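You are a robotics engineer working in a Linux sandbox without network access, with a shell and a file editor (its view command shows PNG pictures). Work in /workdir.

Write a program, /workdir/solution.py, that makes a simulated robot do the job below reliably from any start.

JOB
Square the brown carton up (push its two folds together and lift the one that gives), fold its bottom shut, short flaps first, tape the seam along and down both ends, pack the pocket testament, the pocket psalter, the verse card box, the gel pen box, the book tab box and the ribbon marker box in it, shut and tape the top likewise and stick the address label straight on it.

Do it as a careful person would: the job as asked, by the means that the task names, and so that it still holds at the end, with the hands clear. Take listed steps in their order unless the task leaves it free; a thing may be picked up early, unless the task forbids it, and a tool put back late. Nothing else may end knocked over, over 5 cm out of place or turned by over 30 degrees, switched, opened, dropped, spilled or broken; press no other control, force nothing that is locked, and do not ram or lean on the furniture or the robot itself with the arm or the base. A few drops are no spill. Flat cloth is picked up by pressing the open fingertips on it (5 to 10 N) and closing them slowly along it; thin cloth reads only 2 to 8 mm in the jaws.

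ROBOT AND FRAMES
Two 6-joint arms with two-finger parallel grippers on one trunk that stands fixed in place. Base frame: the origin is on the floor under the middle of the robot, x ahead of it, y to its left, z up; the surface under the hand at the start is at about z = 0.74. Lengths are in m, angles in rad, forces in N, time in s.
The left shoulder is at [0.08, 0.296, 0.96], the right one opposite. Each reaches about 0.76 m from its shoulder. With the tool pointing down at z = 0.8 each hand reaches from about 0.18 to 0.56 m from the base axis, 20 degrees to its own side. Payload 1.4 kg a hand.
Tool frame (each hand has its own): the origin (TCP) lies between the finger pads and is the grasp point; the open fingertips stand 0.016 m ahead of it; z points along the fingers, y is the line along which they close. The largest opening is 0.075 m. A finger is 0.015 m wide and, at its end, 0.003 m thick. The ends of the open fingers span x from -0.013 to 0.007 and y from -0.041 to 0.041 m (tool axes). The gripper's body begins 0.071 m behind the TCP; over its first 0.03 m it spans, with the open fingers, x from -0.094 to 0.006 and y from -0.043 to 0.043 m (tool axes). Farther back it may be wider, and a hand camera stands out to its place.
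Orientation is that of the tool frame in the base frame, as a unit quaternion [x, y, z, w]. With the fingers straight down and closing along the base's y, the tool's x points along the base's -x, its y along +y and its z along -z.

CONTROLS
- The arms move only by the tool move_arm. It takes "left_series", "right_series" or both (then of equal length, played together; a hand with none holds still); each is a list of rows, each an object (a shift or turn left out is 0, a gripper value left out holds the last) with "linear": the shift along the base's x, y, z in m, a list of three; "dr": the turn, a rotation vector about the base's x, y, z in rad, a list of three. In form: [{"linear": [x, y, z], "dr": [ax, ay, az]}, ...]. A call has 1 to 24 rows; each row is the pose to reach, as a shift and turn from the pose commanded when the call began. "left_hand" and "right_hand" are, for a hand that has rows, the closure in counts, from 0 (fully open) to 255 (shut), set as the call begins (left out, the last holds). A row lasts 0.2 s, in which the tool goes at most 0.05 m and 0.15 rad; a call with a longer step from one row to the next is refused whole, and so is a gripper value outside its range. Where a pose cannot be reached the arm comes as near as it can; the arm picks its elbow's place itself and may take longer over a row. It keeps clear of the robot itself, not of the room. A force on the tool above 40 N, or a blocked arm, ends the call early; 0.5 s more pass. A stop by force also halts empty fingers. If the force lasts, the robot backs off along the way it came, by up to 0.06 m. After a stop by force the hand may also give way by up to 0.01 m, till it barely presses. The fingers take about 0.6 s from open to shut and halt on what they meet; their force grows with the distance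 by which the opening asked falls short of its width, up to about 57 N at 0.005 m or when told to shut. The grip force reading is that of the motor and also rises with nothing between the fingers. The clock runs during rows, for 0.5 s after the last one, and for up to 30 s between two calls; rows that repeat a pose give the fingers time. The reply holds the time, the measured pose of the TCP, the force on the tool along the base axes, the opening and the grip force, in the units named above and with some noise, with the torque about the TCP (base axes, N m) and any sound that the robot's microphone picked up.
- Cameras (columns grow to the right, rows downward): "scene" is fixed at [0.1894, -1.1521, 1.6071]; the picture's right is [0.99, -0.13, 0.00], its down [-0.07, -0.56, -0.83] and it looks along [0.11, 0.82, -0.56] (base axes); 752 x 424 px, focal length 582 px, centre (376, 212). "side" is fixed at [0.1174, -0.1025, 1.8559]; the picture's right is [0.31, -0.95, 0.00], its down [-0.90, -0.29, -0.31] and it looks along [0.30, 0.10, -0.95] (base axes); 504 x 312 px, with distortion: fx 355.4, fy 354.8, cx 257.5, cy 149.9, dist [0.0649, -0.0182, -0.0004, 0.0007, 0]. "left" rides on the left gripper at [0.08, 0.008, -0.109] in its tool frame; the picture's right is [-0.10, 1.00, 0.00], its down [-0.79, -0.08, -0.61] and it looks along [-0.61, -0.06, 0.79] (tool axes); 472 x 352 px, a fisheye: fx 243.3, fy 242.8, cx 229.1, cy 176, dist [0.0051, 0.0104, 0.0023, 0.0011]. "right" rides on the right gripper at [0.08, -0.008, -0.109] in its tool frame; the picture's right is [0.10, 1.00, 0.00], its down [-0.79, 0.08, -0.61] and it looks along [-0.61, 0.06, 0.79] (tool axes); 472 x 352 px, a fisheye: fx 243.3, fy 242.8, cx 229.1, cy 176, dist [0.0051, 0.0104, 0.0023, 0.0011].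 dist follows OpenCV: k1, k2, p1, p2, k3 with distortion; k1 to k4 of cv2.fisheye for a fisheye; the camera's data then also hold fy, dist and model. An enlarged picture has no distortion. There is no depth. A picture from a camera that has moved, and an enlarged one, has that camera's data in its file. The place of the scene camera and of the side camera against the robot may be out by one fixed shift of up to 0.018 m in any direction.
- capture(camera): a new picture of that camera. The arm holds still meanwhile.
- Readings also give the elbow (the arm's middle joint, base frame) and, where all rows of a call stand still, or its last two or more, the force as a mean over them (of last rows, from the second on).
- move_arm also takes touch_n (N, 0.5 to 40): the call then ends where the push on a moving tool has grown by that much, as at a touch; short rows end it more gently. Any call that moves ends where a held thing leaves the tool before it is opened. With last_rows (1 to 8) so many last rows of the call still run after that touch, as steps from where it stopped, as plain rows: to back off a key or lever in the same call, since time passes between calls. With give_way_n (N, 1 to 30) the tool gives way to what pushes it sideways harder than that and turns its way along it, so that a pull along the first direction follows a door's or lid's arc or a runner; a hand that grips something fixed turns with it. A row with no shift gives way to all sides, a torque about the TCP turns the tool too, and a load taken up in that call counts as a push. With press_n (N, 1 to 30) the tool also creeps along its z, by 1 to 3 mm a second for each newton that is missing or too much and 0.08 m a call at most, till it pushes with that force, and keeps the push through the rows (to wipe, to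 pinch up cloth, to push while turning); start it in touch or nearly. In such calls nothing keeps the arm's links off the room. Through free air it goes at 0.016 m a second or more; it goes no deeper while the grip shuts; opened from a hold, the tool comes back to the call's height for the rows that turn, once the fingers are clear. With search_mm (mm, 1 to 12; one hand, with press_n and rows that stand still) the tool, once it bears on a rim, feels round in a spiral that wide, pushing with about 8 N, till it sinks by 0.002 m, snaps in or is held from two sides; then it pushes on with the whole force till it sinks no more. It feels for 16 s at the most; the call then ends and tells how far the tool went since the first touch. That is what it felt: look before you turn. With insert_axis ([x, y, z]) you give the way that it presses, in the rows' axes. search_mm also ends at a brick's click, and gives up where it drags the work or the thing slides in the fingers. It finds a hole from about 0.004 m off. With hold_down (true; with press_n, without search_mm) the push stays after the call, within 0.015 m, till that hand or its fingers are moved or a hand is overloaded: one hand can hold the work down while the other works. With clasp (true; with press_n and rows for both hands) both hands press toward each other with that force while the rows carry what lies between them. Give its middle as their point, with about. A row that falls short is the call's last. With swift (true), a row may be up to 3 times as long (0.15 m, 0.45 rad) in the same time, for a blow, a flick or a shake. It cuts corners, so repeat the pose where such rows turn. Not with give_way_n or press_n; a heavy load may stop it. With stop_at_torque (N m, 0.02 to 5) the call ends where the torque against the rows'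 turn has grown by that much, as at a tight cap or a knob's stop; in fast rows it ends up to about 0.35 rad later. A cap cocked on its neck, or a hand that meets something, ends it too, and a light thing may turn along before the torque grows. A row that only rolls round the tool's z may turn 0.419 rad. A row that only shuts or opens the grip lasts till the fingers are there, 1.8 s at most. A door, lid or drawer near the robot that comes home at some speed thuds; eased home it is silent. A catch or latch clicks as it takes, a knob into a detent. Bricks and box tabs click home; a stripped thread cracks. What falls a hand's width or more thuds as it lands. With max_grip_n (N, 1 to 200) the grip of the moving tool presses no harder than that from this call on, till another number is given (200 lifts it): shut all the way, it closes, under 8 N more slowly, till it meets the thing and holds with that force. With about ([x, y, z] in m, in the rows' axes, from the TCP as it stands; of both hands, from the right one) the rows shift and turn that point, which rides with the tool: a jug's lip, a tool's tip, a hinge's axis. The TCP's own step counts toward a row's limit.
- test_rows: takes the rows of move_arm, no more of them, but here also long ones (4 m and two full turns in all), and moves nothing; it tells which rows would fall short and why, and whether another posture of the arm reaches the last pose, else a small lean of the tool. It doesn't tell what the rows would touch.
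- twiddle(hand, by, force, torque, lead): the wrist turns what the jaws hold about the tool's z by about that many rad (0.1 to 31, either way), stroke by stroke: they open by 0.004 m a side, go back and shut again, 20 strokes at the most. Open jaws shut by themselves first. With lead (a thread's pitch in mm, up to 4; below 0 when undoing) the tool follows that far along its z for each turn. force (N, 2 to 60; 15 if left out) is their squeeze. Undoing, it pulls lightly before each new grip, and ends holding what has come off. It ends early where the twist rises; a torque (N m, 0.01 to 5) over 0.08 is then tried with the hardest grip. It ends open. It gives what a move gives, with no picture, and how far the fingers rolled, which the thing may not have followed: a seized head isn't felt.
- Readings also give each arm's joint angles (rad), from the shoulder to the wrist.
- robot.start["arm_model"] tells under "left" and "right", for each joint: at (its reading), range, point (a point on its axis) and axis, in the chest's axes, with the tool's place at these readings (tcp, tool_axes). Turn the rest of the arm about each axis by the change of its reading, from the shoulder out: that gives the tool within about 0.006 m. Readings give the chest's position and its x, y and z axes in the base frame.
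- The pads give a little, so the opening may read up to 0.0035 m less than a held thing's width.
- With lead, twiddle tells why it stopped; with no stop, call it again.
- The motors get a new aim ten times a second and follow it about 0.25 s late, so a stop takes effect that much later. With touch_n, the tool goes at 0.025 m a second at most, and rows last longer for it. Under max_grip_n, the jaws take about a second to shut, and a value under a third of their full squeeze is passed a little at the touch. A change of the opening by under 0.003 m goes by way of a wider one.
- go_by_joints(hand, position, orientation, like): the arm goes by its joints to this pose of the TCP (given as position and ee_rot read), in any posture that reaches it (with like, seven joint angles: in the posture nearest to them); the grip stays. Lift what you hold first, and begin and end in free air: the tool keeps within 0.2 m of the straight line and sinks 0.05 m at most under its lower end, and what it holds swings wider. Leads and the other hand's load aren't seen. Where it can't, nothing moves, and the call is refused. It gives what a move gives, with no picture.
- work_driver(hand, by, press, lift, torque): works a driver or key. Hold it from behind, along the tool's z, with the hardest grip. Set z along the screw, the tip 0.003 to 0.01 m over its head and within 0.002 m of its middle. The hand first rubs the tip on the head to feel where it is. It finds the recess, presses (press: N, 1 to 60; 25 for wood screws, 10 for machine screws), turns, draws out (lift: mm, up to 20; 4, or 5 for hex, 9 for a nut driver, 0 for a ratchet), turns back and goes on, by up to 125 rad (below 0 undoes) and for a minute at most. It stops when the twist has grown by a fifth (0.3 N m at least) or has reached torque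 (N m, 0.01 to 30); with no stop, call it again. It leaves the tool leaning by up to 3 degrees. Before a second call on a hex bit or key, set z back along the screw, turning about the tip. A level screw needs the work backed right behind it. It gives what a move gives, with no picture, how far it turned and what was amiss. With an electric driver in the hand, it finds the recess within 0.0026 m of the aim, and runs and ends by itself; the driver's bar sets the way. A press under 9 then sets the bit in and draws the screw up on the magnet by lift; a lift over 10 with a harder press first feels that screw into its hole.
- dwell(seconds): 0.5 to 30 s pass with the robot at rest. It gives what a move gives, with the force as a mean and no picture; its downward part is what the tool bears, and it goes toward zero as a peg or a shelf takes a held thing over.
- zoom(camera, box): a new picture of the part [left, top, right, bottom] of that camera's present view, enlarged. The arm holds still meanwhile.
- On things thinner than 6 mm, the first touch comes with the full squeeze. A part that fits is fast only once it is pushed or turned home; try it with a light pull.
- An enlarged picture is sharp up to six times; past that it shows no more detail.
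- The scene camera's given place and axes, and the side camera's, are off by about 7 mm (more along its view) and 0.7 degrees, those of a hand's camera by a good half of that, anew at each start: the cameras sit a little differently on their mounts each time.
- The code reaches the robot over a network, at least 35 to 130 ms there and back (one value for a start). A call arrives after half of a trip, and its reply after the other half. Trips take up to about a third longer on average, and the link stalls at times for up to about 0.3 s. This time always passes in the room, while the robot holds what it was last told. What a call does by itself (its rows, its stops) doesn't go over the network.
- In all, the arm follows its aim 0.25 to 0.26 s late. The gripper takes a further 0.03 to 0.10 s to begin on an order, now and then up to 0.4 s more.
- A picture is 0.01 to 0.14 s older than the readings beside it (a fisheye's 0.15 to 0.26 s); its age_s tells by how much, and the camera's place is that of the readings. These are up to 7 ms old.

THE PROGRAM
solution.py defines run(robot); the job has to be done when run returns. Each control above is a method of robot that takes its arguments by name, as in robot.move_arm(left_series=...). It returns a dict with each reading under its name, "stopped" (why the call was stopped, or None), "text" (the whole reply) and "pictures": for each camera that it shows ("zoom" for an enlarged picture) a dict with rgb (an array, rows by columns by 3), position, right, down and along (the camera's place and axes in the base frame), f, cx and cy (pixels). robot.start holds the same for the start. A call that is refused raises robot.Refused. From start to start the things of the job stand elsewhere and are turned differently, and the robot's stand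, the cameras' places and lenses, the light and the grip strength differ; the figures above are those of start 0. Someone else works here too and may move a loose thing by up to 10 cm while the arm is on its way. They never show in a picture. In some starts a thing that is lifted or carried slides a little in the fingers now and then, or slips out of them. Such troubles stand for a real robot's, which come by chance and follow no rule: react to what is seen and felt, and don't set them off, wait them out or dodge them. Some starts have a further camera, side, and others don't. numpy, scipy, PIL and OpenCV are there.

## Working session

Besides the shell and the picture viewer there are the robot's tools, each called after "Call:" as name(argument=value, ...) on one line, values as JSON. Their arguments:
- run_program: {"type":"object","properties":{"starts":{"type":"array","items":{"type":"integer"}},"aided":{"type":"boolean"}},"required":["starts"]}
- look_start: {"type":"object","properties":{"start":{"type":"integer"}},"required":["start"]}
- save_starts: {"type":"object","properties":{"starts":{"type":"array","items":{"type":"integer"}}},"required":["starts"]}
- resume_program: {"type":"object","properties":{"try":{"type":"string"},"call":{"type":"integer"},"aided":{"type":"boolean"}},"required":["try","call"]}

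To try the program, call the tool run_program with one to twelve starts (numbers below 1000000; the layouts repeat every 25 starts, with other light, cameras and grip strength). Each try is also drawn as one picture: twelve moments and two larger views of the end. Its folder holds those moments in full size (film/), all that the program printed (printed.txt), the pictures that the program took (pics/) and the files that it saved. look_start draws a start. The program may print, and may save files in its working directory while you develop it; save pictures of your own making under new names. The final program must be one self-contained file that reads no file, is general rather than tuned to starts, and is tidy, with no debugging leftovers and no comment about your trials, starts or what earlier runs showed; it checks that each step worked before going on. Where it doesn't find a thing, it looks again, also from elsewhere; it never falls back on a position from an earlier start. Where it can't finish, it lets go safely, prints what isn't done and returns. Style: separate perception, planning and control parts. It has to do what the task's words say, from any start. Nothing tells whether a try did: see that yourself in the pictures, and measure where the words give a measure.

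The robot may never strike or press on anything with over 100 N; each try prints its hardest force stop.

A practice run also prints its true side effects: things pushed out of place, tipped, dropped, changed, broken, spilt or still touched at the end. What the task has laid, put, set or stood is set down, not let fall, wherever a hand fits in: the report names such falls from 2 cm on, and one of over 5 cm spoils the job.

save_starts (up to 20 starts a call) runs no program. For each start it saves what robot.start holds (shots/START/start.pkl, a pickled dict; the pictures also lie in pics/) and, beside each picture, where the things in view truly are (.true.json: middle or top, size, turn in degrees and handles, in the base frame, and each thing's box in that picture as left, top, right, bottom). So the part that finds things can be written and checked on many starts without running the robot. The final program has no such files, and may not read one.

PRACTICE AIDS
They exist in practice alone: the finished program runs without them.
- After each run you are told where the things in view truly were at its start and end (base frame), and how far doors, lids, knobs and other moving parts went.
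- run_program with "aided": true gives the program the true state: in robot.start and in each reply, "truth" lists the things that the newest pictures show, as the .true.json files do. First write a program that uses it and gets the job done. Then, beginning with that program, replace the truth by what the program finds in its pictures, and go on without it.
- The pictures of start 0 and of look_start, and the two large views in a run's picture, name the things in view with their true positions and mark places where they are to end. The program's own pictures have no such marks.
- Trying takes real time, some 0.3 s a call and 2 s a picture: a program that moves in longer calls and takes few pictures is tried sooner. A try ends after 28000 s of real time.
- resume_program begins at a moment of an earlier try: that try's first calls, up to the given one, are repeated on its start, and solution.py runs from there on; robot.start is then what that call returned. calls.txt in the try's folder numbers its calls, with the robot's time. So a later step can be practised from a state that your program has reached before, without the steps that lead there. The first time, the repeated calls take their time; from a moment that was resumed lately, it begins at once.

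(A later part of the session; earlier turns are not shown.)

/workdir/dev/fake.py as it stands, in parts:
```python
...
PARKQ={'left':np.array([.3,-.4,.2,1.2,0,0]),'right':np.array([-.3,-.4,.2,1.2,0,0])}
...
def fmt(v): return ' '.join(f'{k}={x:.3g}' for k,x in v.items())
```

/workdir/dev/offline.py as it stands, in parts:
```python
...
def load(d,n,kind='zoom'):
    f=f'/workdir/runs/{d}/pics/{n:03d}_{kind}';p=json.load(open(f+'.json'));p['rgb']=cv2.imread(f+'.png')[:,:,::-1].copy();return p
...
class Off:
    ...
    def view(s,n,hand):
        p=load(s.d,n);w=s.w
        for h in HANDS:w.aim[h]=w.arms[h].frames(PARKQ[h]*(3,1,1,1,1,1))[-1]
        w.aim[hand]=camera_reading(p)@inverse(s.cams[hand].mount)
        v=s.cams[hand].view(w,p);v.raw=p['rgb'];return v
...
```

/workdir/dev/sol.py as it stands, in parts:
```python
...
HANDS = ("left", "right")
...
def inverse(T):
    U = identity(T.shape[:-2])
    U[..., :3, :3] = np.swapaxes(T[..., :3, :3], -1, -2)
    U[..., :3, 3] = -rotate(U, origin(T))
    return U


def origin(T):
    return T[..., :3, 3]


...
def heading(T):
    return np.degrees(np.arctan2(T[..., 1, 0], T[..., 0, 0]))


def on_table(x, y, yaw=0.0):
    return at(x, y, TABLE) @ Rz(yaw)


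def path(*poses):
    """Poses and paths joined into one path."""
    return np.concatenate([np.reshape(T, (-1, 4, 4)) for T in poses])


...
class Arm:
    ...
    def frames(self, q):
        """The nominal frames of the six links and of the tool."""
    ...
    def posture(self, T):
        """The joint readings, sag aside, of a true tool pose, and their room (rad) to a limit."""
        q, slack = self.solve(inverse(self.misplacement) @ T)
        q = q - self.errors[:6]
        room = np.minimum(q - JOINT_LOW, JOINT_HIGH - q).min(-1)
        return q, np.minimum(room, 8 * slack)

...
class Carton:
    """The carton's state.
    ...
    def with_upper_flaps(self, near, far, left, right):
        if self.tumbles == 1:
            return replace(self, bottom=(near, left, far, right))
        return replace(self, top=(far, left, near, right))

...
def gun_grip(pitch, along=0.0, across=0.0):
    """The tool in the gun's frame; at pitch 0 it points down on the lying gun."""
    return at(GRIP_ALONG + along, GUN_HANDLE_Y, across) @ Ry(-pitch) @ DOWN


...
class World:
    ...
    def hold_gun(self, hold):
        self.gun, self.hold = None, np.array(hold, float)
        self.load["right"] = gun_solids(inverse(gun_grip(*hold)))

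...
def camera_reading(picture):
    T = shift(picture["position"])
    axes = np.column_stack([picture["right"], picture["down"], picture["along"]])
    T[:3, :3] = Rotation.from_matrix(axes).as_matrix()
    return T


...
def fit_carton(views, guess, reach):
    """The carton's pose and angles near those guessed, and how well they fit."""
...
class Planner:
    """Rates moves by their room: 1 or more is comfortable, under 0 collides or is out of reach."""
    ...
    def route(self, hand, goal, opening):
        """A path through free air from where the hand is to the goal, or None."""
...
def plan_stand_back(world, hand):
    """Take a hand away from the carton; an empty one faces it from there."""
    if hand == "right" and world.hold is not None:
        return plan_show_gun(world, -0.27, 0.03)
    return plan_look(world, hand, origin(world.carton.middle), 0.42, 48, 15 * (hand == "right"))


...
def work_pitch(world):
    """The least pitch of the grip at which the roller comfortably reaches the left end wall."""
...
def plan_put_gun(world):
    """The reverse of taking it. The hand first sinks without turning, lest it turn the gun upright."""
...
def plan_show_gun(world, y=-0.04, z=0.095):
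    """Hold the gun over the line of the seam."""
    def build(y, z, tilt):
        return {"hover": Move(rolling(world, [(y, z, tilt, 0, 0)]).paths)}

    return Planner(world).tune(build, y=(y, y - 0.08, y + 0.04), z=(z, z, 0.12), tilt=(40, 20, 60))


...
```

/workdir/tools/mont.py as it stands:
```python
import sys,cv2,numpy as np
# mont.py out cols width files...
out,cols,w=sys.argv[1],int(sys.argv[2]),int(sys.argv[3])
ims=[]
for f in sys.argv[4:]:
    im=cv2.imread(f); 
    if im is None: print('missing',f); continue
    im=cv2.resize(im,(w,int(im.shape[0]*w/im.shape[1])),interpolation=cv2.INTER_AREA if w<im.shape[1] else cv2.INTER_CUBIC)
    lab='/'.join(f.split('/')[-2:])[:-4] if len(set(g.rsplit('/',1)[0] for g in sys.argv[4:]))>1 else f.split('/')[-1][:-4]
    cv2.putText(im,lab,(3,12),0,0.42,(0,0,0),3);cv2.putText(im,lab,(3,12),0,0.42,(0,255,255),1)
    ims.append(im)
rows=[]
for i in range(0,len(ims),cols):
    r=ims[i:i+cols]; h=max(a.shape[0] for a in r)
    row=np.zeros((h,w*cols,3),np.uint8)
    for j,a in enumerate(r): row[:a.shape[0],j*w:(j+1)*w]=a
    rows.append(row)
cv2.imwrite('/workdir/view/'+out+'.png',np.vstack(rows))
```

View /workdir/runs/106_start521/film.png

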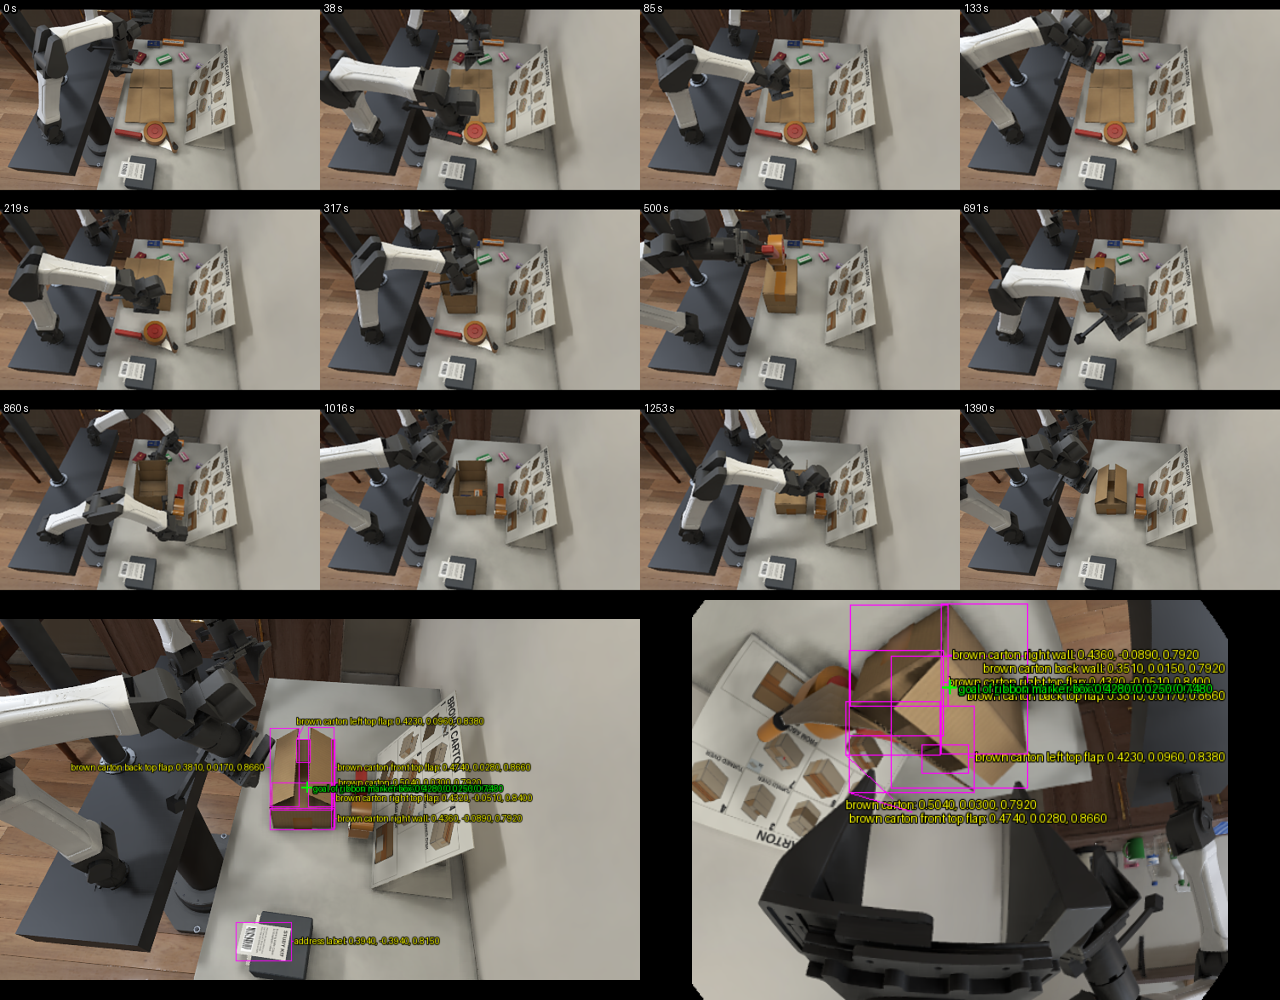

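```bash
cd /workdir; awk '$2>480 && $2<640 {printf "%s:%.0f%s ", $1,$2,substr($4,1,1)}' runs/106_start521/calls.txt; echo; ls runs/106_start521/pics | grep png | sed -n 40,100p | tr '\n' ' '; cat dev/offline.py | head -40; grep -n "def go" -A45 src/60_control.py; grep -n "def route" -A50 src/50_planning.py
```

```text
224:480m 225:484m 226:487m 227:488d 228:488z 229:492m 230:493d 231:493z 232:500m 233:501m 234:503m 235:504d 236:504z 237:506m 238:507d 239:507z 240:513m 241:525m 242:526m 243:527d 244:527z 245:531m 246:536m 247:537m 248:541m 249:543m 250:545m 251:547m 252:552m 253:554m 254:555m 255:556m 256:561m 257:565m 258:569m 259:573m 260:574m 261:579m 262:582m 263:584m 264:585m 265:586m 266:587m 267:588m 268:591m 269:593m 270:595m 271:596m 272:602m 273:606m 274:608m 275:609d 276:609z 277:613m 278:614d 279:614z 280:621m 281:623m 282:624d 283:624z 284:627m 285:628d 286:628z 287:633m 288:638m 289:640d 
176_zoom.png 183_zoom.png 185_zoom.png 203_zoom.png 205_zoom.png 208_zoom.png 211_zoom.png 222_zoom.png 226_zoom.png 230_zoom.png 234_zoom.png 237_zoom.png 269_zoom.png 272_zoom.png 278_zoom.png 281_zoom.png 287_zoom.png 321_zoom.png 324_zoom.png 329_zoom.png 332_zoom.png 343_zoom.png 345_zoom.png 349_zoom.png 353_zoom.png 356_zoom.png 359_zoom.png 365_zoom.png 369_zoom.png 372_zoom.png 378_zoom.png 381_zoom.png 384_zoom.png 390_zoom.png 393_zoom.png 396_zoom.png 403_zoom.png 406_zoom.png 409_zoom.png 415_zoom.png 418_zoom.png 421_zoom.png 431_zoom.png 433_zoom.png 447_zoom.png 449_zoom.png 455_zoom.png 457_zoom.png 471_zoom.png 473_zoom.png 476_zoom.png 479_zoom.png 492_zoom.png 496_zoom.png 498_zoom.png 502_zoom.png 505_zoom.png 517_zoom.png 521_zoom.png 523_zoom.png 527_zoom.png """views of an unaided run's saved pictures"""
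from fake import *
import json,glob,os,pickle
def load(d,n,kind='zoom'):
    f=f'/workdir/runs/{d}/pics/{n:03d}_{kind}';p=json.load(open(f+'.json'));p['rgb']=cv2.imread(f+'.png')[:,:,::-1].copy();return p
def numbers(d):return sorted(int(os.path.basename(f).split('_')[0]) for f in glob.glob(f'/workdir/runs/{d}/pics/*zoom.png'))
class Off:
    def __init__(s,d):
        s.d=d;s.cams=pickle.load(open('/workdir/runs/100_start455/snap01.pkl','rb'))[2]
        f=f'/workdir/runs/{d}/off.pkl'
        if os.path.exists(f):s.w,s.cams=pickle.load(open(f,'rb'));return
        for c in s.cams.values():c.grey=None
        s.w=w=World();N=numbers(d)
        wide=[s.view(N[0],'right'),s.view(N[1],'left')]
        g=settle(wide,search(wide,flat_solids,on_table(.41,.03),.2,40))
        V=[s.view(n,HANDS[i>8]) for i,n in enumerate(N[2:20])]
        w.arms,g,q=calibrate(V,g);w.carton=Carton(g);w.fixed,w.table_edge=fixed_solids(w.carton),table_edge(V,w.carton)
        x,y,_=origin(g);w.zone=(w.table_edge+.1,x+.06,min(y-.1,.02),y-.01)
        w.gun=w.gun_home=locate([s.view(N[20],'right')],gun_solids,on_table(x+.14,y-.4)@at(z=GUN_HALF_WIDTH),.15,50)[0]
        v=[s.view(N[21],'right')];w.feeder=locate(v,label_solids,search(v,lambda t:label_solids(t)+feeder_solids(t),on_table(x,y-.5)@at(z=LABEL_HEIGHT),.15,30),.012,6)[0]
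        print(d,'q',q.round(1).min());pickle.dump((w,s.cams),open(f,'wb'))
    def view(s,n,hand):
        p=load(s.d,n);w=s.w
        for h in HANDS:w.aim[h]=w.arms[h].frames(PARKQ[h]*(3,1,1,1,1,1))[-1]
        w.aim[hand]=camera_reading(p)@inverse(s.cams[hand].mount)
        v=s.cams[hand].view(w,p);v.raw=p['rgb'];return v
def draw(v,solids,name,col=(0,255,0)):
    im=getattr(v,'im',None)
    if im is None:im=v.im=np.ascontiguousarray(v.raw[:,:,::-1])
    for so in solids:cv2.polylines(im,[cv2.convexHull(np.int32(v.project(corners_of(so))))],True,col,1)
    cv2.imwrite(f'/workdir/view/o_{name}.png',im)
def snap(o,step,n,T,**k):
    w=o.w;w.items={m:on_table(*T[m]['centre'][:2],T[m]['yaw']+90) for m in ITEMS if m in T}
    st=dict(world=w,setbacks=0,bare=set(),item=None,item_grip=None,pinch=None,way_back=None,S=np.eye(4),scene_data=load(o.d,0,'scene'));st.update(k)
    pickle.dump((n,T,o.cams,st),open(f'/workdir/runs/{o.d}/snap{step:02d}.pkl','wb'))
111:    def go(self, move):
112-        """Bring the hands to the poses of a move, one after the other, through free air."""
113-        waiting = list(move.paths)
114-        while waiting:
115-            blocked = [hand for hand in waiting if not self.travel(hand, move.of(hand))]
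116-            require(blocked != waiting, "a hand has no free way")
117-            waiting = blocked
118-
119-    def travel(self, hand, move):
120-        """Take one hand to its pose, if there is a way."""
121-        goal, opening = path(move.paths[hand])[0], move.opening.get(hand, self.world.opening[hand])
122-        if opening < self.world.opening[hand] and Planner(self.world).clearance(hand, goal) < 0.012:
123-            self.play(Move({hand: self.world.tool(hand)}, rest=3, opening=move.opening))
124-        way = Planner(self.world).route(hand, goal, opening)
125-        if way is None:
126-            return False
127-        self.play(Move({hand: way}, 0.048, opening=move.opening))
128-        if norm(origin(self.reading(hand)) - origin(self.world.aim[hand])) > 0.01 and hand not in self.world.load:
129-            self.renew_aim(hand)
130-        return True
131-
132-    def begin(self, plan):
133-        """Go to the start of a manoeuvre; gives its other moves."""
134-        require(plan.room > self.LEAST_ROOM, "there is no room for the hands")
135-        moves = dict(plan.moves)
136-        self.go(moves.pop("hover"))
137-        return moves
138-
139-    def stand_back(self, *hands):
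140-        for hand in hands or HANDS:
141-            self.begin(plan_stand_back(self.world, hand))
142-
143-    def withdraw(self):
144-        """After a setback, let each hand that is near something stop pushing, and draw it back and up."""
145-        for hand in sorted(HANDS, key=lambda hand: hand not in self.world.load):
146-            tool = self.world.tool(hand)
147-            if self.at_work[hand] or Planner(self.world).clearance(hand, tool) < 0.03:
148-                x, y, z = origin(self.tool(hand)) - origin(tool)
149-                back = at(x, y, max(z, 0)) @ tool @ at(z=0 if hand in self.world.load else -0.03)
150-                with suppress(Setback):
151-                    self.play(Move({hand: at(z=[0.01, 0.07]) @ back}, 0.015))
152-            self.renew_aim(hand)
153-
154-    def renew_aim(self, hand):
155-        """Rows count from the commanded pose, which is not known after a stop; so command it outright."""
156-        aim = self.world.aim[hand]
146:    def route(self, hand, goal, opening):
147-        """A path through free air from where the hand is to the goal, or None."""
148-        arm = self.world.arms[hand]
149-        first, last = arm.posture(path(self.tools[hand], goal))[0]
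150-        opening = {**self.world.opening, hand: max(opening, self.world.opening[hand])}
151-        ends = self.rooms(Move({hand: path(self.tools[hand], goal)}), self.tools, opening)
152-
153-        def through(vias):
154-            corners = np.vstack([first, vias.reshape(2, 6), last])
155-            marks = np.r_[0, np.cumsum(np.abs(np.diff(corners, axis=0) * LEVERS).max(1) + 1e-6)]
156-            along = np.linspace(0, marks[-1], 2 + int(marks[-1] / 0.02))
157-            q = np.stack([np.interp(along, marks, joint) for joint in corners.T], 1)
158-            return arm.tool(q, sag=0.0), along
159-
160-        def rate(vias):
161-            poses, along = through(vias)
162-            # Close to the ends no more room is asked for than the ends themselves have.
163-            asked = np.minimum(ends[:, :1] + 6 * along, ends[:, 1:] + 6 * (along[-1] - along))
164-            room = self.rooms(Move({hand: poses}), self.tools, opening) + 1 - np.minimum(asked, 1)
165-            return room.min(), (np.maximum(1 - room, 0) ** 2).sum() + along[-1]
166-
167-        straight = np.linspace(first, last, 4)[1:3]
168-        starts = [(straight + lift * RAISE).ravel() for lift in (0, 0.2, 0.4, 0.7)]
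169-        low, high = np.tile(JOINT_LOW + 0.1, 2), np.tile(JOINT_HIGH - 0.1, 2)
170-        room, vias = self.descend(rate, np.clip(starts, low, high), 0.6, low, high, 500)
171-        return through(vias)[0][1:] if room > 0.4 else None
172-
173-
174-Plan = namedtuple("Plan", "room values moves")
175-LEVERS = np.array([0.45, 0.45, 0.35, 0.25, 0.2, 0.15])      # how far a joint's turn moves the hand
176-RAISE = np.array([0, -1.0, 0, 0, 0, 0])                     # the joint motion that lifts the hand
177-
178-GAZE = at(0.08, 0, -0.109) @ Ry(-17)        # the middle of what a hand's camera sees past the fingers
179-
180-
181-def first_good(options, merit, enough):
182-    """The first option whose merit is enough, else the best one; None if there are none."""
183-    tried = []
184-    for option in options:
185-        if merit(option) >= enough:
186-            return option
187-        tried.append(option)
188-    return max(tried, key=merit, default=None)
189-
190-
191-def bearing(world, hand, target):
192-    """The direction, as a yaw, in which a point lies from an arm's foot."""
193-    outward = target - origin(world.arms[hand].foot)
194-    return np.degrees(np.arctan2(outward[1], outward[0]))
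195-
196-
```

```bash
cd /workdir; awk '$2>636 && $2<800 {printf "%s:%.0f%s ", $1,$2,substr($4,1,1)}' runs/106_start521/calls.txt; echo; P=runs/106_start521/pics; python3 tools/mont.py a 4 400 $P/237_zoom.png $P/269_zoom.png $P/272_zoom.png $P/278_zoom.png $P/281_zoom.png $P/287_zoom.png $P/321_zoom.png $P/324_zoom.png $P/329_zoom.png $P/332_zoom.png $P/343_zoom.png $P/349_zoom.png
```

```text
288:638m 289:640d 290:641m 291:642g 292:643g 293:644m 294:649m 295:651m 296:652d 297:652z 298:653d 299:653z 300:656m 301:657d 302:658z 303:663m 304:666m 305:667d 306:667z 307:670m 308:671d 309:671z 310:674m 311:675d 312:675z 313:678d 314:679g 315:680g 316:684m 317:685d 318:685z 319:690m 320:691d 321:691z 322:694m 323:695d 324:695z 325:698d 326:699g 327:700g 328:703m 329:704d 330:704z 331:707m 332:708d 333:708z 334:711m 335:712d 336:712z 337:715d 338:716g 339:717g 340:719m 341:720d 342:720z 343:722m 344:723d 345:723z 346:726m 347:727d 348:727z 349:729d 350:730g 351:731g 352:733m 353:734d 354:734z 355:737m 356:738d 357:738z 358:741m 359:742d 360:742z 361:745d 362:746g 363:746g 364:750m 365:751d 366:751z 367:755m 368:756d 369:756z 370:759m 371:760d 372:760z 373:763d 374:764g 375:764g 376:772m 377:776m 378:781m 379:784m 380:784d 381:785z 382:786d 383:786z 384:787m 385:788m 386:794m 387:795m 388:797m 389:798m 
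```

View /workdir/view/a.png

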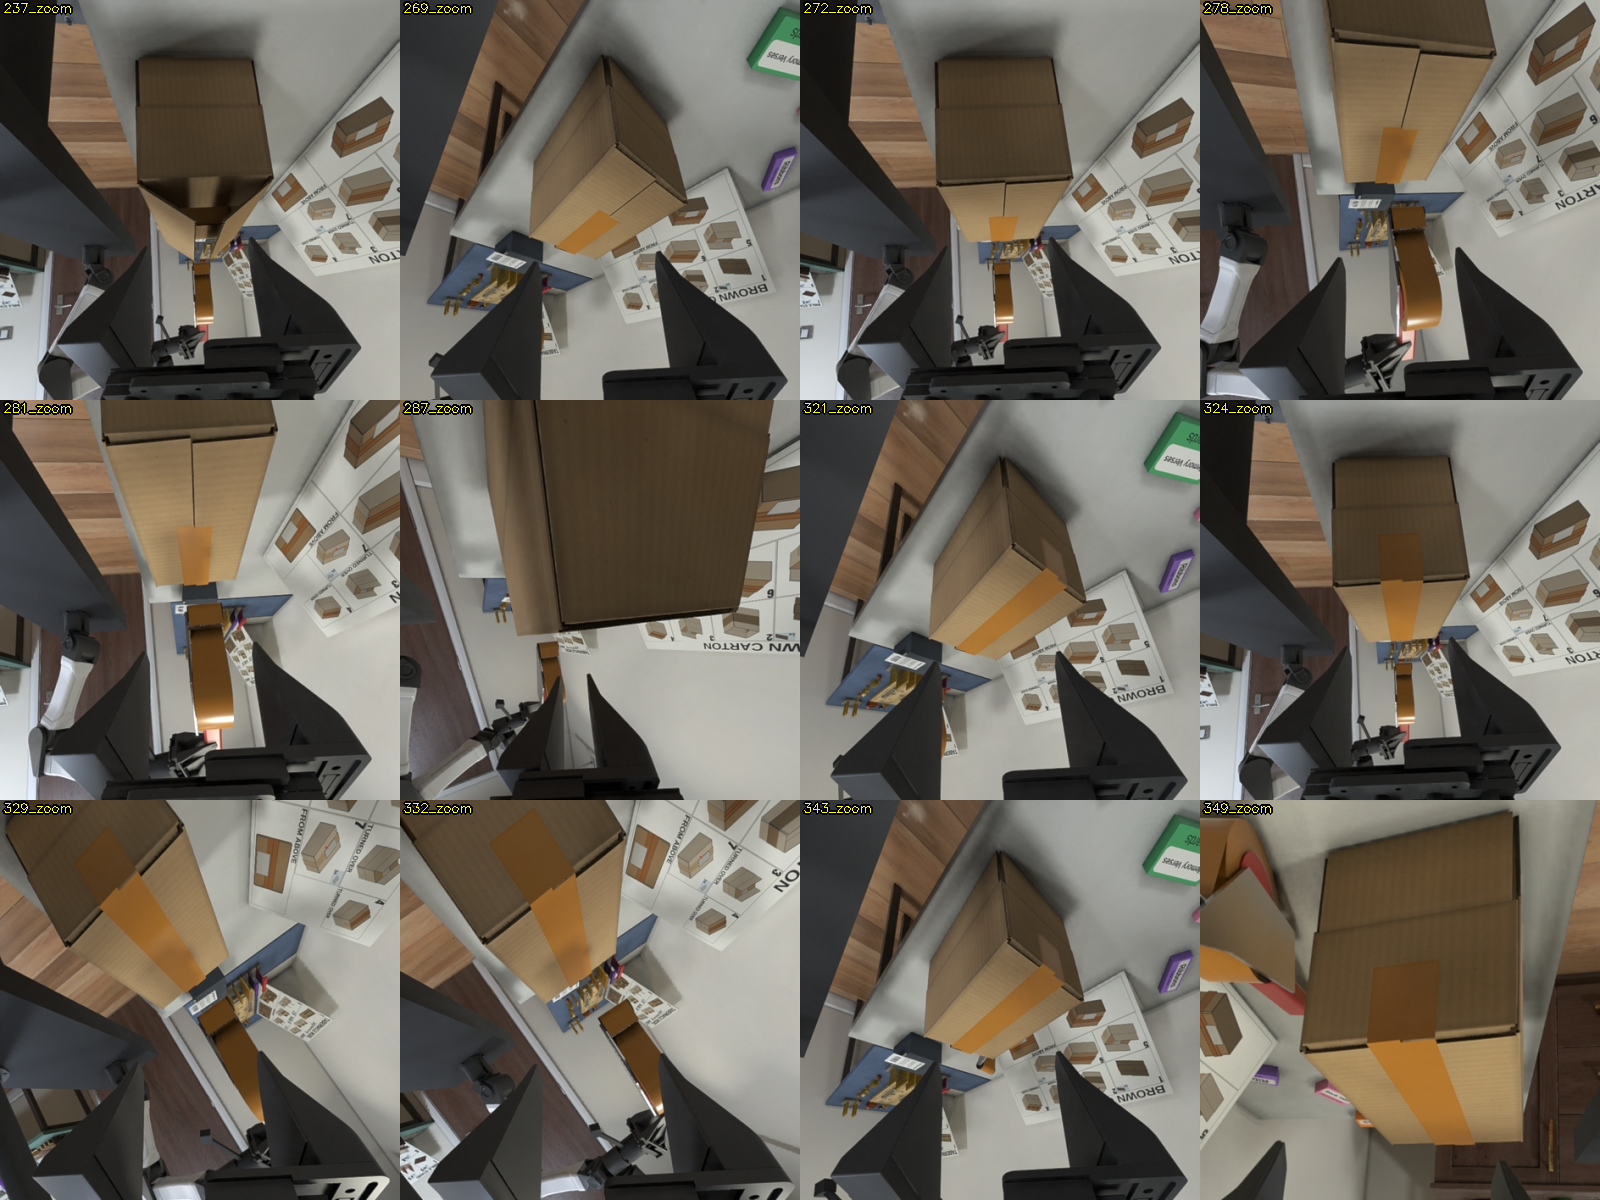

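```bash
cd /workdir; tools/py - <<'E'
from offline import *
o=Off('106_start521');w=o.w
print('gun home',origin(w.gun_home),heading(w.gun_home),'feeder',origin(w.feeder))
c0=Carton(on_table(.43,.03),wall=90,tumbles=1).with_upper_flaps(90,90,90,90)
c,q=fit_carton([o.view(321,'left'),o.view(324,'left')],c0,.14);w.carton=c;print(origin(c.ground),heading(c.ground),q)
w.hold_gun((work_pitch(w)-2,.003,-.015));print(w.hold)
for n in (278,329):
  for h in HANDS:w.aim[h]=w.arms[h].frames(PARKQ[h])[-1]
  sg=plan_show_gun(w);T=path(sg.moves['hover'].paths['right'])[0]
  print(n,origin(camera_reading(load(o.d,n))))
w.aim['right']=T
w.aim['left']=path(plan_stand_back(w,'left').moves['hover'].paths['left'])[0]
p=plan_put_gun(w);print(p.room,fmt(p.values))
goal=path(p.moves['hover'].paths['right'])[0]
way=Planner(w).route('right',goal,.02)
G=way@inverse(gun_grip(*w.hold))
A=w.arms['right']
for t,g in list(zip(way,G))[::3]:print(origin(t),origin(g),np.degrees(A.posture(t)[0]).round(), g[2,:3].round(2))
print([ (origin(s.pose),s.half) for s in w.fixed])
pickle.dump(w,open('/tmp/w521.pkl','wb'))
E
grep -n "def play" -A62 src/60_control.py
```

```text
106_start521 q 0.5
gun home [ 0.566 -0.276  0.769] -5.105706457672393 feeder [ 0.391 -0.395  0.815]
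[0.38 0.03 0.74] 6.7589527043912065 0.8268482490272373
[162.      0.003  -0.015]
278 [0.267 0.288 1.139]
329 [0.367 0.322 1.151]
0.9796595333864002 pitch=20 rear=58.7 sink=11 slide=-0.02 lag=1
[ 0.398 -0.138  1.247] [0.422 0.012 1.055] [ 23. -24.  15.  17.   5.  42.] [-0.7   0.7   0.12]
[ 0.428 -0.144  1.212] [ 0.477 -0.021  1.006] [ 23. -22.  24.   4.   9.  34.] [-0.78  0.6   0.19]
[ 0.45  -0.155  1.176] [ 0.521 -0.062  0.961] [ 23. -19.  32. -10.  13.  26.] [-0.84  0.48  0.26]
[ 0.461 -0.171  1.14 ] [ 0.551 -0.11   0.92 ] [ 22. -17.  41. -23.  17.  18.] [-0.88  0.37  0.32]
[ 0.463 -0.19   1.105] [ 0.567 -0.164  0.885] [ 22. -15.  50. -37.  21.  10.] [-0.9   0.25  0.37]
[ 0.455 -0.213  1.074] [ 0.568 -0.221  0.857] [ 22. -13.  58. -50.  24.   2.] [-0.9   0.13  0.41]
[(array([0.6 , 0.  , 0.64]), array([1. , 1.5, 0.1])), (array([0.736, 0.042, 0.834]), array([0.1 , 0.17, 0.15]))]
40:    def play(self, *moves, **options):
41-        """Play moves one after the other; a stop or a row that falls short is a setback.
42-
43-        A hand's moves are shifted to where it last felt the surface that it presses on; the shift
44-        fades when it leaves the surface.
45-        """
46-        trim = dict.fromkeys(HANDS, vec())
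47-        for move in moves:
48-            trim.update({hand: trim[hand] / 2 for hand in move.paths if hand not in move.feel})
49-            self.follow(replace(move, paths={h: shift(trim[h]) @ poses for h, poses in move.paths.items()}), options)
50-            for hand, contact in move.feel.items():
51-                if contact:
52-                    off = place(self.tool(hand), [contact.point])[0] - contact.spot
53-                    change = (off - trim[hand]) @ contact.normal
54-                    require(abs(off @ contact.normal) < contact.slack and abs(change) < contact.jolt,
55-                            f"the {hand} hand has missed its contact")
56-                    trim[hand] = trim[hand] + change * contact.normal
57-
58-    def follow(self, move, options):
59-        arms, aim = self.world.arms, self.world.aim
60-        spin = min(0.13, 0.04 + 3 * move.step)
61-        true = subdivide({hand: path(self.world.tool(hand), poses)
62-                          for hand, poses in move.paths.items()}, move.step, spin)
63-        rows = subdivide({hand: path(aim[hand], arms[hand].reading(poses[1:]))
64-                          for hand, poses in true.items()}, 0.048, 0.145)
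65-        rows = {hand: path(poses[1:], *[poses[-1]] * move.rest) for hand, poses in rows.items()}
66-        self.world.opening.update(move.opening)
67-        self.at_work.update(dict.fromkeys(move.paths, bool(move.touch or move.ignore)))
68-        closures = {f"{hand}_hand": int(round(255 * (1 - opening / FULL_OPENING)))
69-                    for hand, opening in move.opening.items()}
70-        for first in range(0, max(map(len, rows.values())), self.ROWS):
71-            batch = {hand: poses[first:first + self.ROWS] for hand, poses in rows.items()}
72-            self.send(batch, {**closures, **options})
73-
74-    def send(self, rows, options):
75-        series = {}
76-        for hand, poses in rows.items():
77-            steps = zip(*difference(self.world.aim[hand], poses))
78-            series[f"{hand}_series"] = [{"linear": move.tolist(), "dr": spin.tolist()}
79-                                        for move, spin in steps]
80-        try:
81-            self.reply = self.robot.move_arm(**series, **options)
82-        except self.robot.Refused as refusal:
83-            raise Setback(refusal) from refusal
84-        lines = self.reply["text"].splitlines()
85-        self.sounds += "".join(line for line in lines if line.startswith("heard:"))
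86-        trouble = self.reply["stopped"] or next((line for line in lines if "out of reach" in line), None)
87-        for hand in HANDS if self.reply["stopped"] else rows:
88-            self.world.aim[hand] = self.reading(hand) if trouble else rows[hand][-1]
89-        if trouble:
90-            self.emptied |= {hand for hand in rows if f"({hand} hand): the held thing left" in self.reply["text"]}
91-            raise Setback(trouble)
92-
93-    def grip(self, hand, force=200):
94-        """Shut the fingers with at most that force; gives the width of what they hold."""
95-        still = Move({hand: self.world.tool(hand)}, rest=5, opening={hand: 0.0})
96-        self.play(still, max_grip_n=force)
97-        self.world.opening[hand] = self.width(hand)
98-        return self.width(hand)
99-
100-    def grasp(self, hand, force, width):
101-        """Grip a thing of that width; if it is missed, open again."""
102-        self.emptied.discard(hand)
```

```bash
cd /workdir; cat runs/106_start522/printed.txt | head -12 | cut -c1-100; awk '$2>780 {printf "%s:%.0f%s ", $1,$2,substr($4,1,1)}' runs/106_start522/calls.txt | sed 's/[0-9]*:[0-9]*d //g' | cut -c1-2000; echo; ls runs/106_start522/pics | grep png | awk -F_ '$1>440{printf "%s ",$1}'; F=runs/106_start522/film; python3 tools/mont.py a 2 700 $F/08*.png $F/09*.png $F/10*.png $F/11*.png
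```

```text
pack the goods: there is no way to bring the gel pen box within reach
pack the goods: there is no way to bring the gel pen box within reach
pack the goods: the pocket psalter is no longer where it was
pack the goods: the fingers have missed
pack the goods: the fingers have missed
pack the goods: the gel pen box is no longer where it was
pack the goods: the fingers have missed
pack the goods: the fingers have missed
pack the goods: the fingers have missed
Not done: pack the goods; fold the top; tape the top; put the tape gun back; lay the label on; press
Not packed: gel pen box
348:782m 350:784z 351:786m 353:788z 354:789m 355:790m 356:794m 357:795m 358:802m 359:803m 360:807m 361:809m 362:810m 363:813m 365:814z 366:819m 367:820m 369:821z 371:823z 372:828m 374:829z 376:834m 377:834g 378:835g 379:838m 381:840z 383:843g 384:844g 385:847m 387:848z 388:854m 389:855m 390:859m 391:861m 392:862m 393:864m 394:866m 396:867z 397:871m 399:872z 400:873m 401:875m 402:878m 403:880m 404:886m 405:890m 406:891m 407:893m 408:895m 410:896z 411:902m 412:903m 414:904z 416:905z 417:910m 419:911z 420:914m 422:915z 424:918g 425:919g 426:922m 428:923z 429:926m 431:928z 432:928m 433:930m 434:934m 435:935m 436:942m 437:944m 438:947m 439:948m 440:949m 441:952m 443:953z 444:958m 445:959m 447:960z 449:962z 450:968m 452:969z 453:973m 455:974z 456:975m 457:977m 458:980m 459:981m 460:985m 461:988m 462:989m 463:991m 464:994m 466:995z 467:1000m 468:1000m 470:1002z 472:1003z 473:1007m 475:1008z 476:1011m 478:1012z 479:1013m 480:1015m 481:1018m 482:1019m 483:1025m 484:1027m 485:1029m 486:1030m 487:1033m 489:1034z 490:1039m 491:1040m 493:1041z 495:1042z 496:1049m 497:1050m 499:1052z 500:1066m 501:1068m 502:1072m 503:1074m 504:1075m 505:1079m 507:1080z 508:1087m 509:1090m 510:1093m 511:1094m 512:1097m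 514:1098z 515:1102m 517:1104z 518:1105m 519:1107m 520:1112m 521:1113m 523:1117m 524:1118g 525:1119g 526:1124m 528:1125z 529:1130m 531:1131z 532:1133m 533:1134m 534:1139m 535:1141m 537:1145m 538:1145g 539:1146g 540:1152m 541:1153m 542:1154m 544:1156z 546:1157z 547:1161m 549:1162z 550:1167m 551:1169m 553:1170z 554:1172m 555:1176m 557:1178z 558:1180m 560:1181z 561:1183m 563:1184z 564:1187m 566:1189z 568:1191g 569:1192g 570:1196m 572:1197z 573:1202m 575:1203z 576:1205m 577:1206m 578:1211m 579:1213m 581:1216m 582:1217g 583:1218g 584:1238m 585:1240m 586:1246m 587:1250m 589:1251z 591:1252z 592:1253m 593:1256m 594:1258m 595:1260m 596:1262m 597:1267m 598:1273m 599:1274m 600:1279m 601:1284m 602:1286m 604:1288z 606:1289z 607:1293m 609:1294z 610:1298m 612:1299z 613:1300m 615:1302z 616:1305m 618

448 451 462 467 469 472 475 481 484 497 501 503 506 509 520 524 527 530 533 544 548 550 554 563 570 573 585 588 601 603 606 610 614 617 621 624 630 633 648 650 663 665 668 671 674 677 681 692 695 
```

View /workdir/view/a.png

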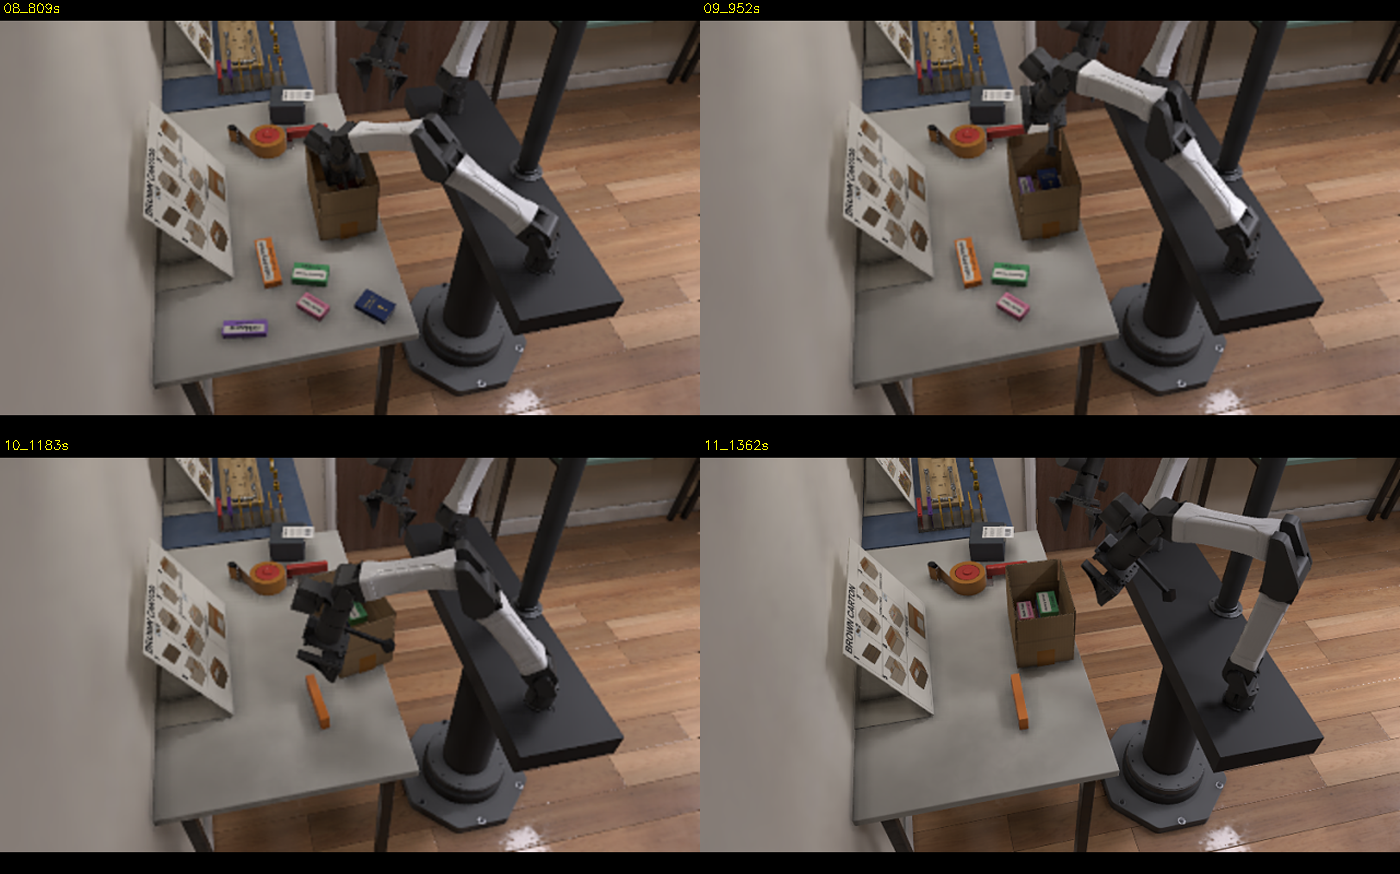

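```bash
cd /workdir; P=runs/106_start522/pics; Q=runs/106_start524/pics; ls $Q | grep png | awk -F_ '$1>740{printf "%s ",$1}'; echo; awk '$2>1400 {printf "%s:%.0f%s ", $1,$2,substr($4,1,1)}' runs/106_start524/calls.txt | sed 's/[0-9]*:[0-9]*d //g' | cut -c1-1500; python3 tools/mont.py a 4 330 $P/554_zoom.png $P/563_zoom.png $P/570_zoom.png $P/573_zoom.png $(ls $Q/*.png | awk -F/ '$4+0>765' | head -12)
```

```text
743 746 749 762 765 768 776 779 782 787 790 802 805 808 816 819 822 826 829 834 843 846 849 
654:1405m 655:1406m 657:1408z 658:1415m 660:1416z 661:1419m 662:1422m 664:1424g 665:1426m 666:1427g 667:1432m 668:1436m 669:1438m 671:1440z 672:1442m 674:1443z 675:1446m 677:1447z 678:1453m 680:1454z 681:1459m 683:1460z 684:1466m 686:1467z 687:1472m 689:1473z 690:1480m 691:1482m 692:1486m 693:1488m 695:1491m 696:1492g 697:1493g 698:1498m 699:1501m 700:1503m 702:1504z 703:1507m 705:1508z 706:1513m 708:1514z 709:1516m 711:1518g 712:1519g 713:1524m 714:1526m 716:1527z 717:1530m 719:1531z 720:1534m 722:1535z 723:1540m 724:1541m 726:1542z 727:1546m 729:1547z 730:1550m 731:1554m 732:1556m 734:1559m 735:1560g 736:1561g 737:1566m 738:1569m 739:1573m 741:1574z 742:1576m 744:1577z 745:1582m 747:1583z 748:1585m 750:1587g 751:1588g 752:1593m 753:1597m 755:1598z 756:1601m 758:1603z 759:1606m 761:1608z 762:1613m 763:1615m 765:1616z 766:1619m 768:1621z 769:1626m 770:1629m 772:1630z 773:1633m 774:1640m 775:1645m 776:1646m 777:1651m 778:1654m 779:1656m 781:1657z 782:1658m 784:1660z 785:1665m 787:1666z 788:1668m 790:1670g 791:1671g 792:1675m 793:1680m 794:1681m 
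```

View /workdir/view/a.png

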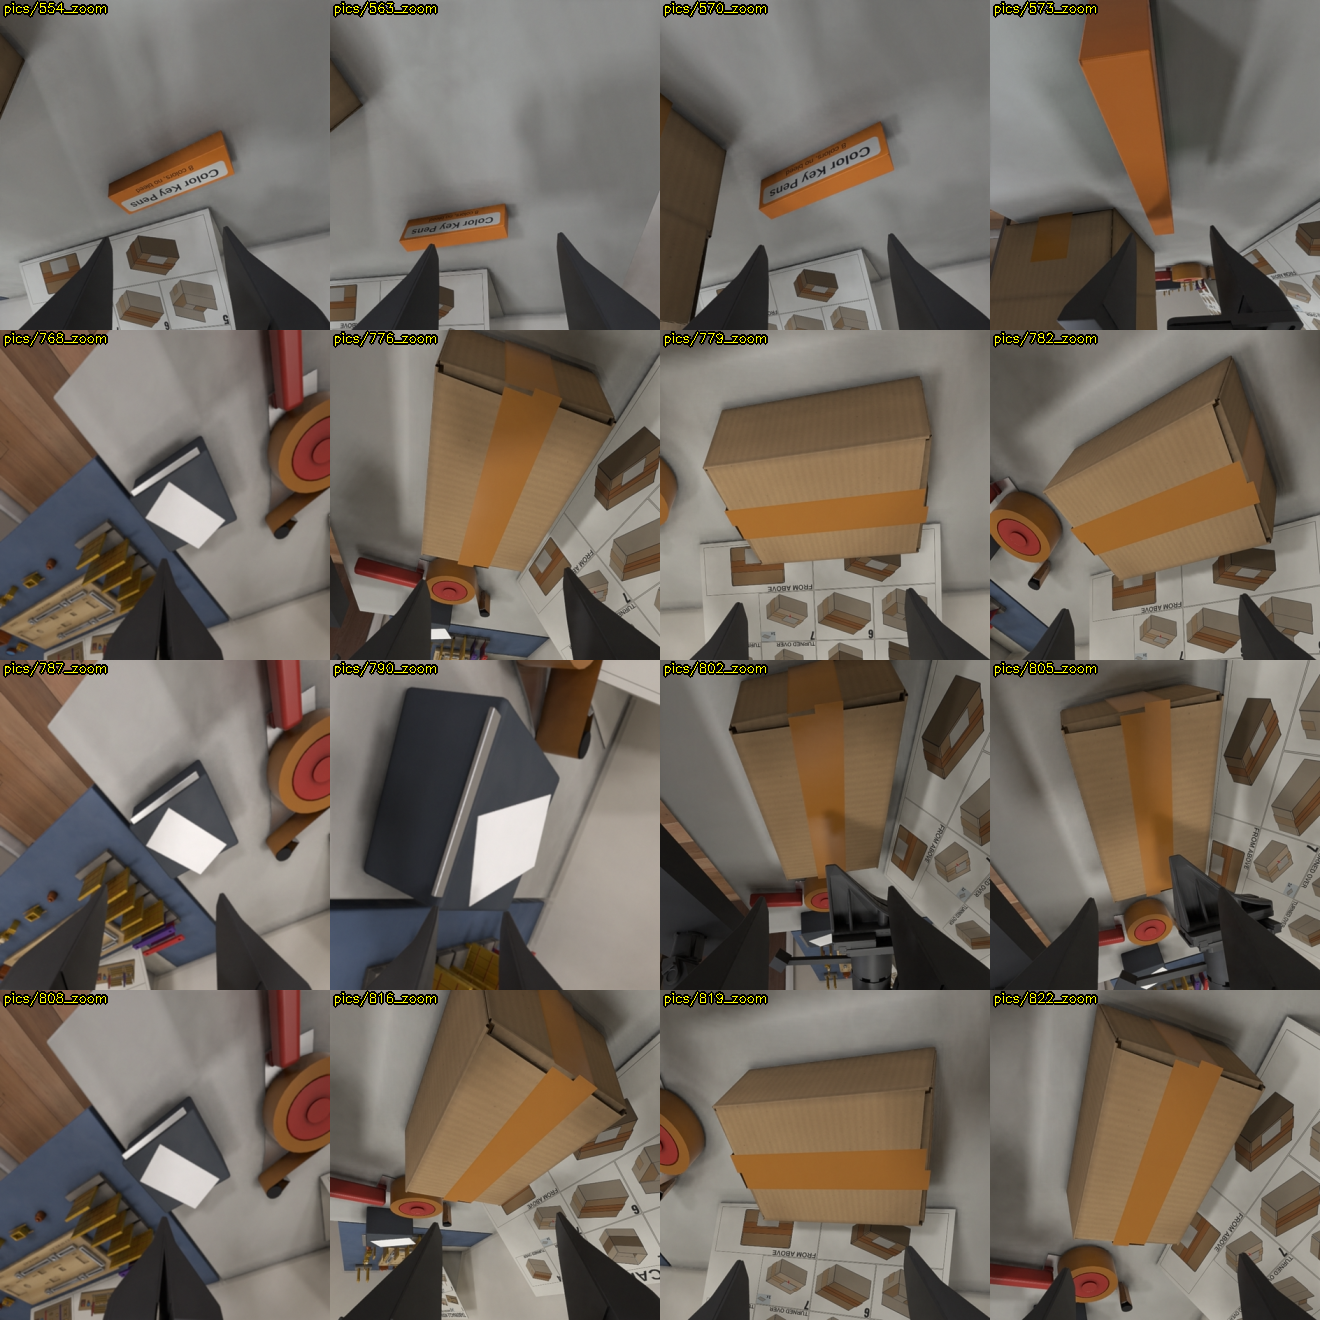

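```bash
cd /workdir; Q=runs/106_start524/pics; ls $Q | grep png | awk -F_ '$1>690 && $1<770{printf "%s ",$1}'; echo; awk '$1>640 && $1<702 {printf "%s:%.1f%s ", $1,$2,substr($4,1,1)}' runs/106_start524/calls.txt; python3 tools/mont.py a 4 380 $(ls $Q/*.png | awk -F/ '$4+0>705 && $4+0<750' | sed -n '1p;2p;3p;4p;8p;9p;10p;11p')
```

```text
703 707 709 712 716 719 730 733 736 739 743 746 749 762 765 768 
641:1385.8m 642:1388.3m 643:1389.3d 644:1389.4z 645:1390.4m 646:1393.2m 647:1394.2d 648:1394.3z 649:1395.4d 650:1395.5z 651:1398.8m 652:1399.8d 653:1399.9z 654:1405.4m 655:1406.4m 656:1407.4d 657:1407.5z 658:1415.1m 659:1416.2d 660:1416.2z 661:1418.9m 662:1421.9m 663:1423.5d 664:1424.2g 665:1426.2m 666:1427.0g 667:1432.4m 668:1435.7m 669:1438.3m 670:1439.4d 671:1439.5z 672:1441.7m 673:1442.7d 674:1442.8z 675:1446.1m 676:1447.2d 677:1447.2z 678:1452.7m 679:1453.8d 680:1453.8z 681:1459.1m 682:1460.2d 683:1460.2z 684:1465.8m 685:1466.8d 686:1466.9z 687:1472.2m 688:1473.2d 689:1473.3z 690:1479.7m 691:1482.4m 692:1485.9m 693:1487.8m 694:1489.3d 695:1491.1m 696:1491.9g 697:1492.7g 698:1498.2m 699:1500.8m 700:1502.6m 701:1503.7d 
```

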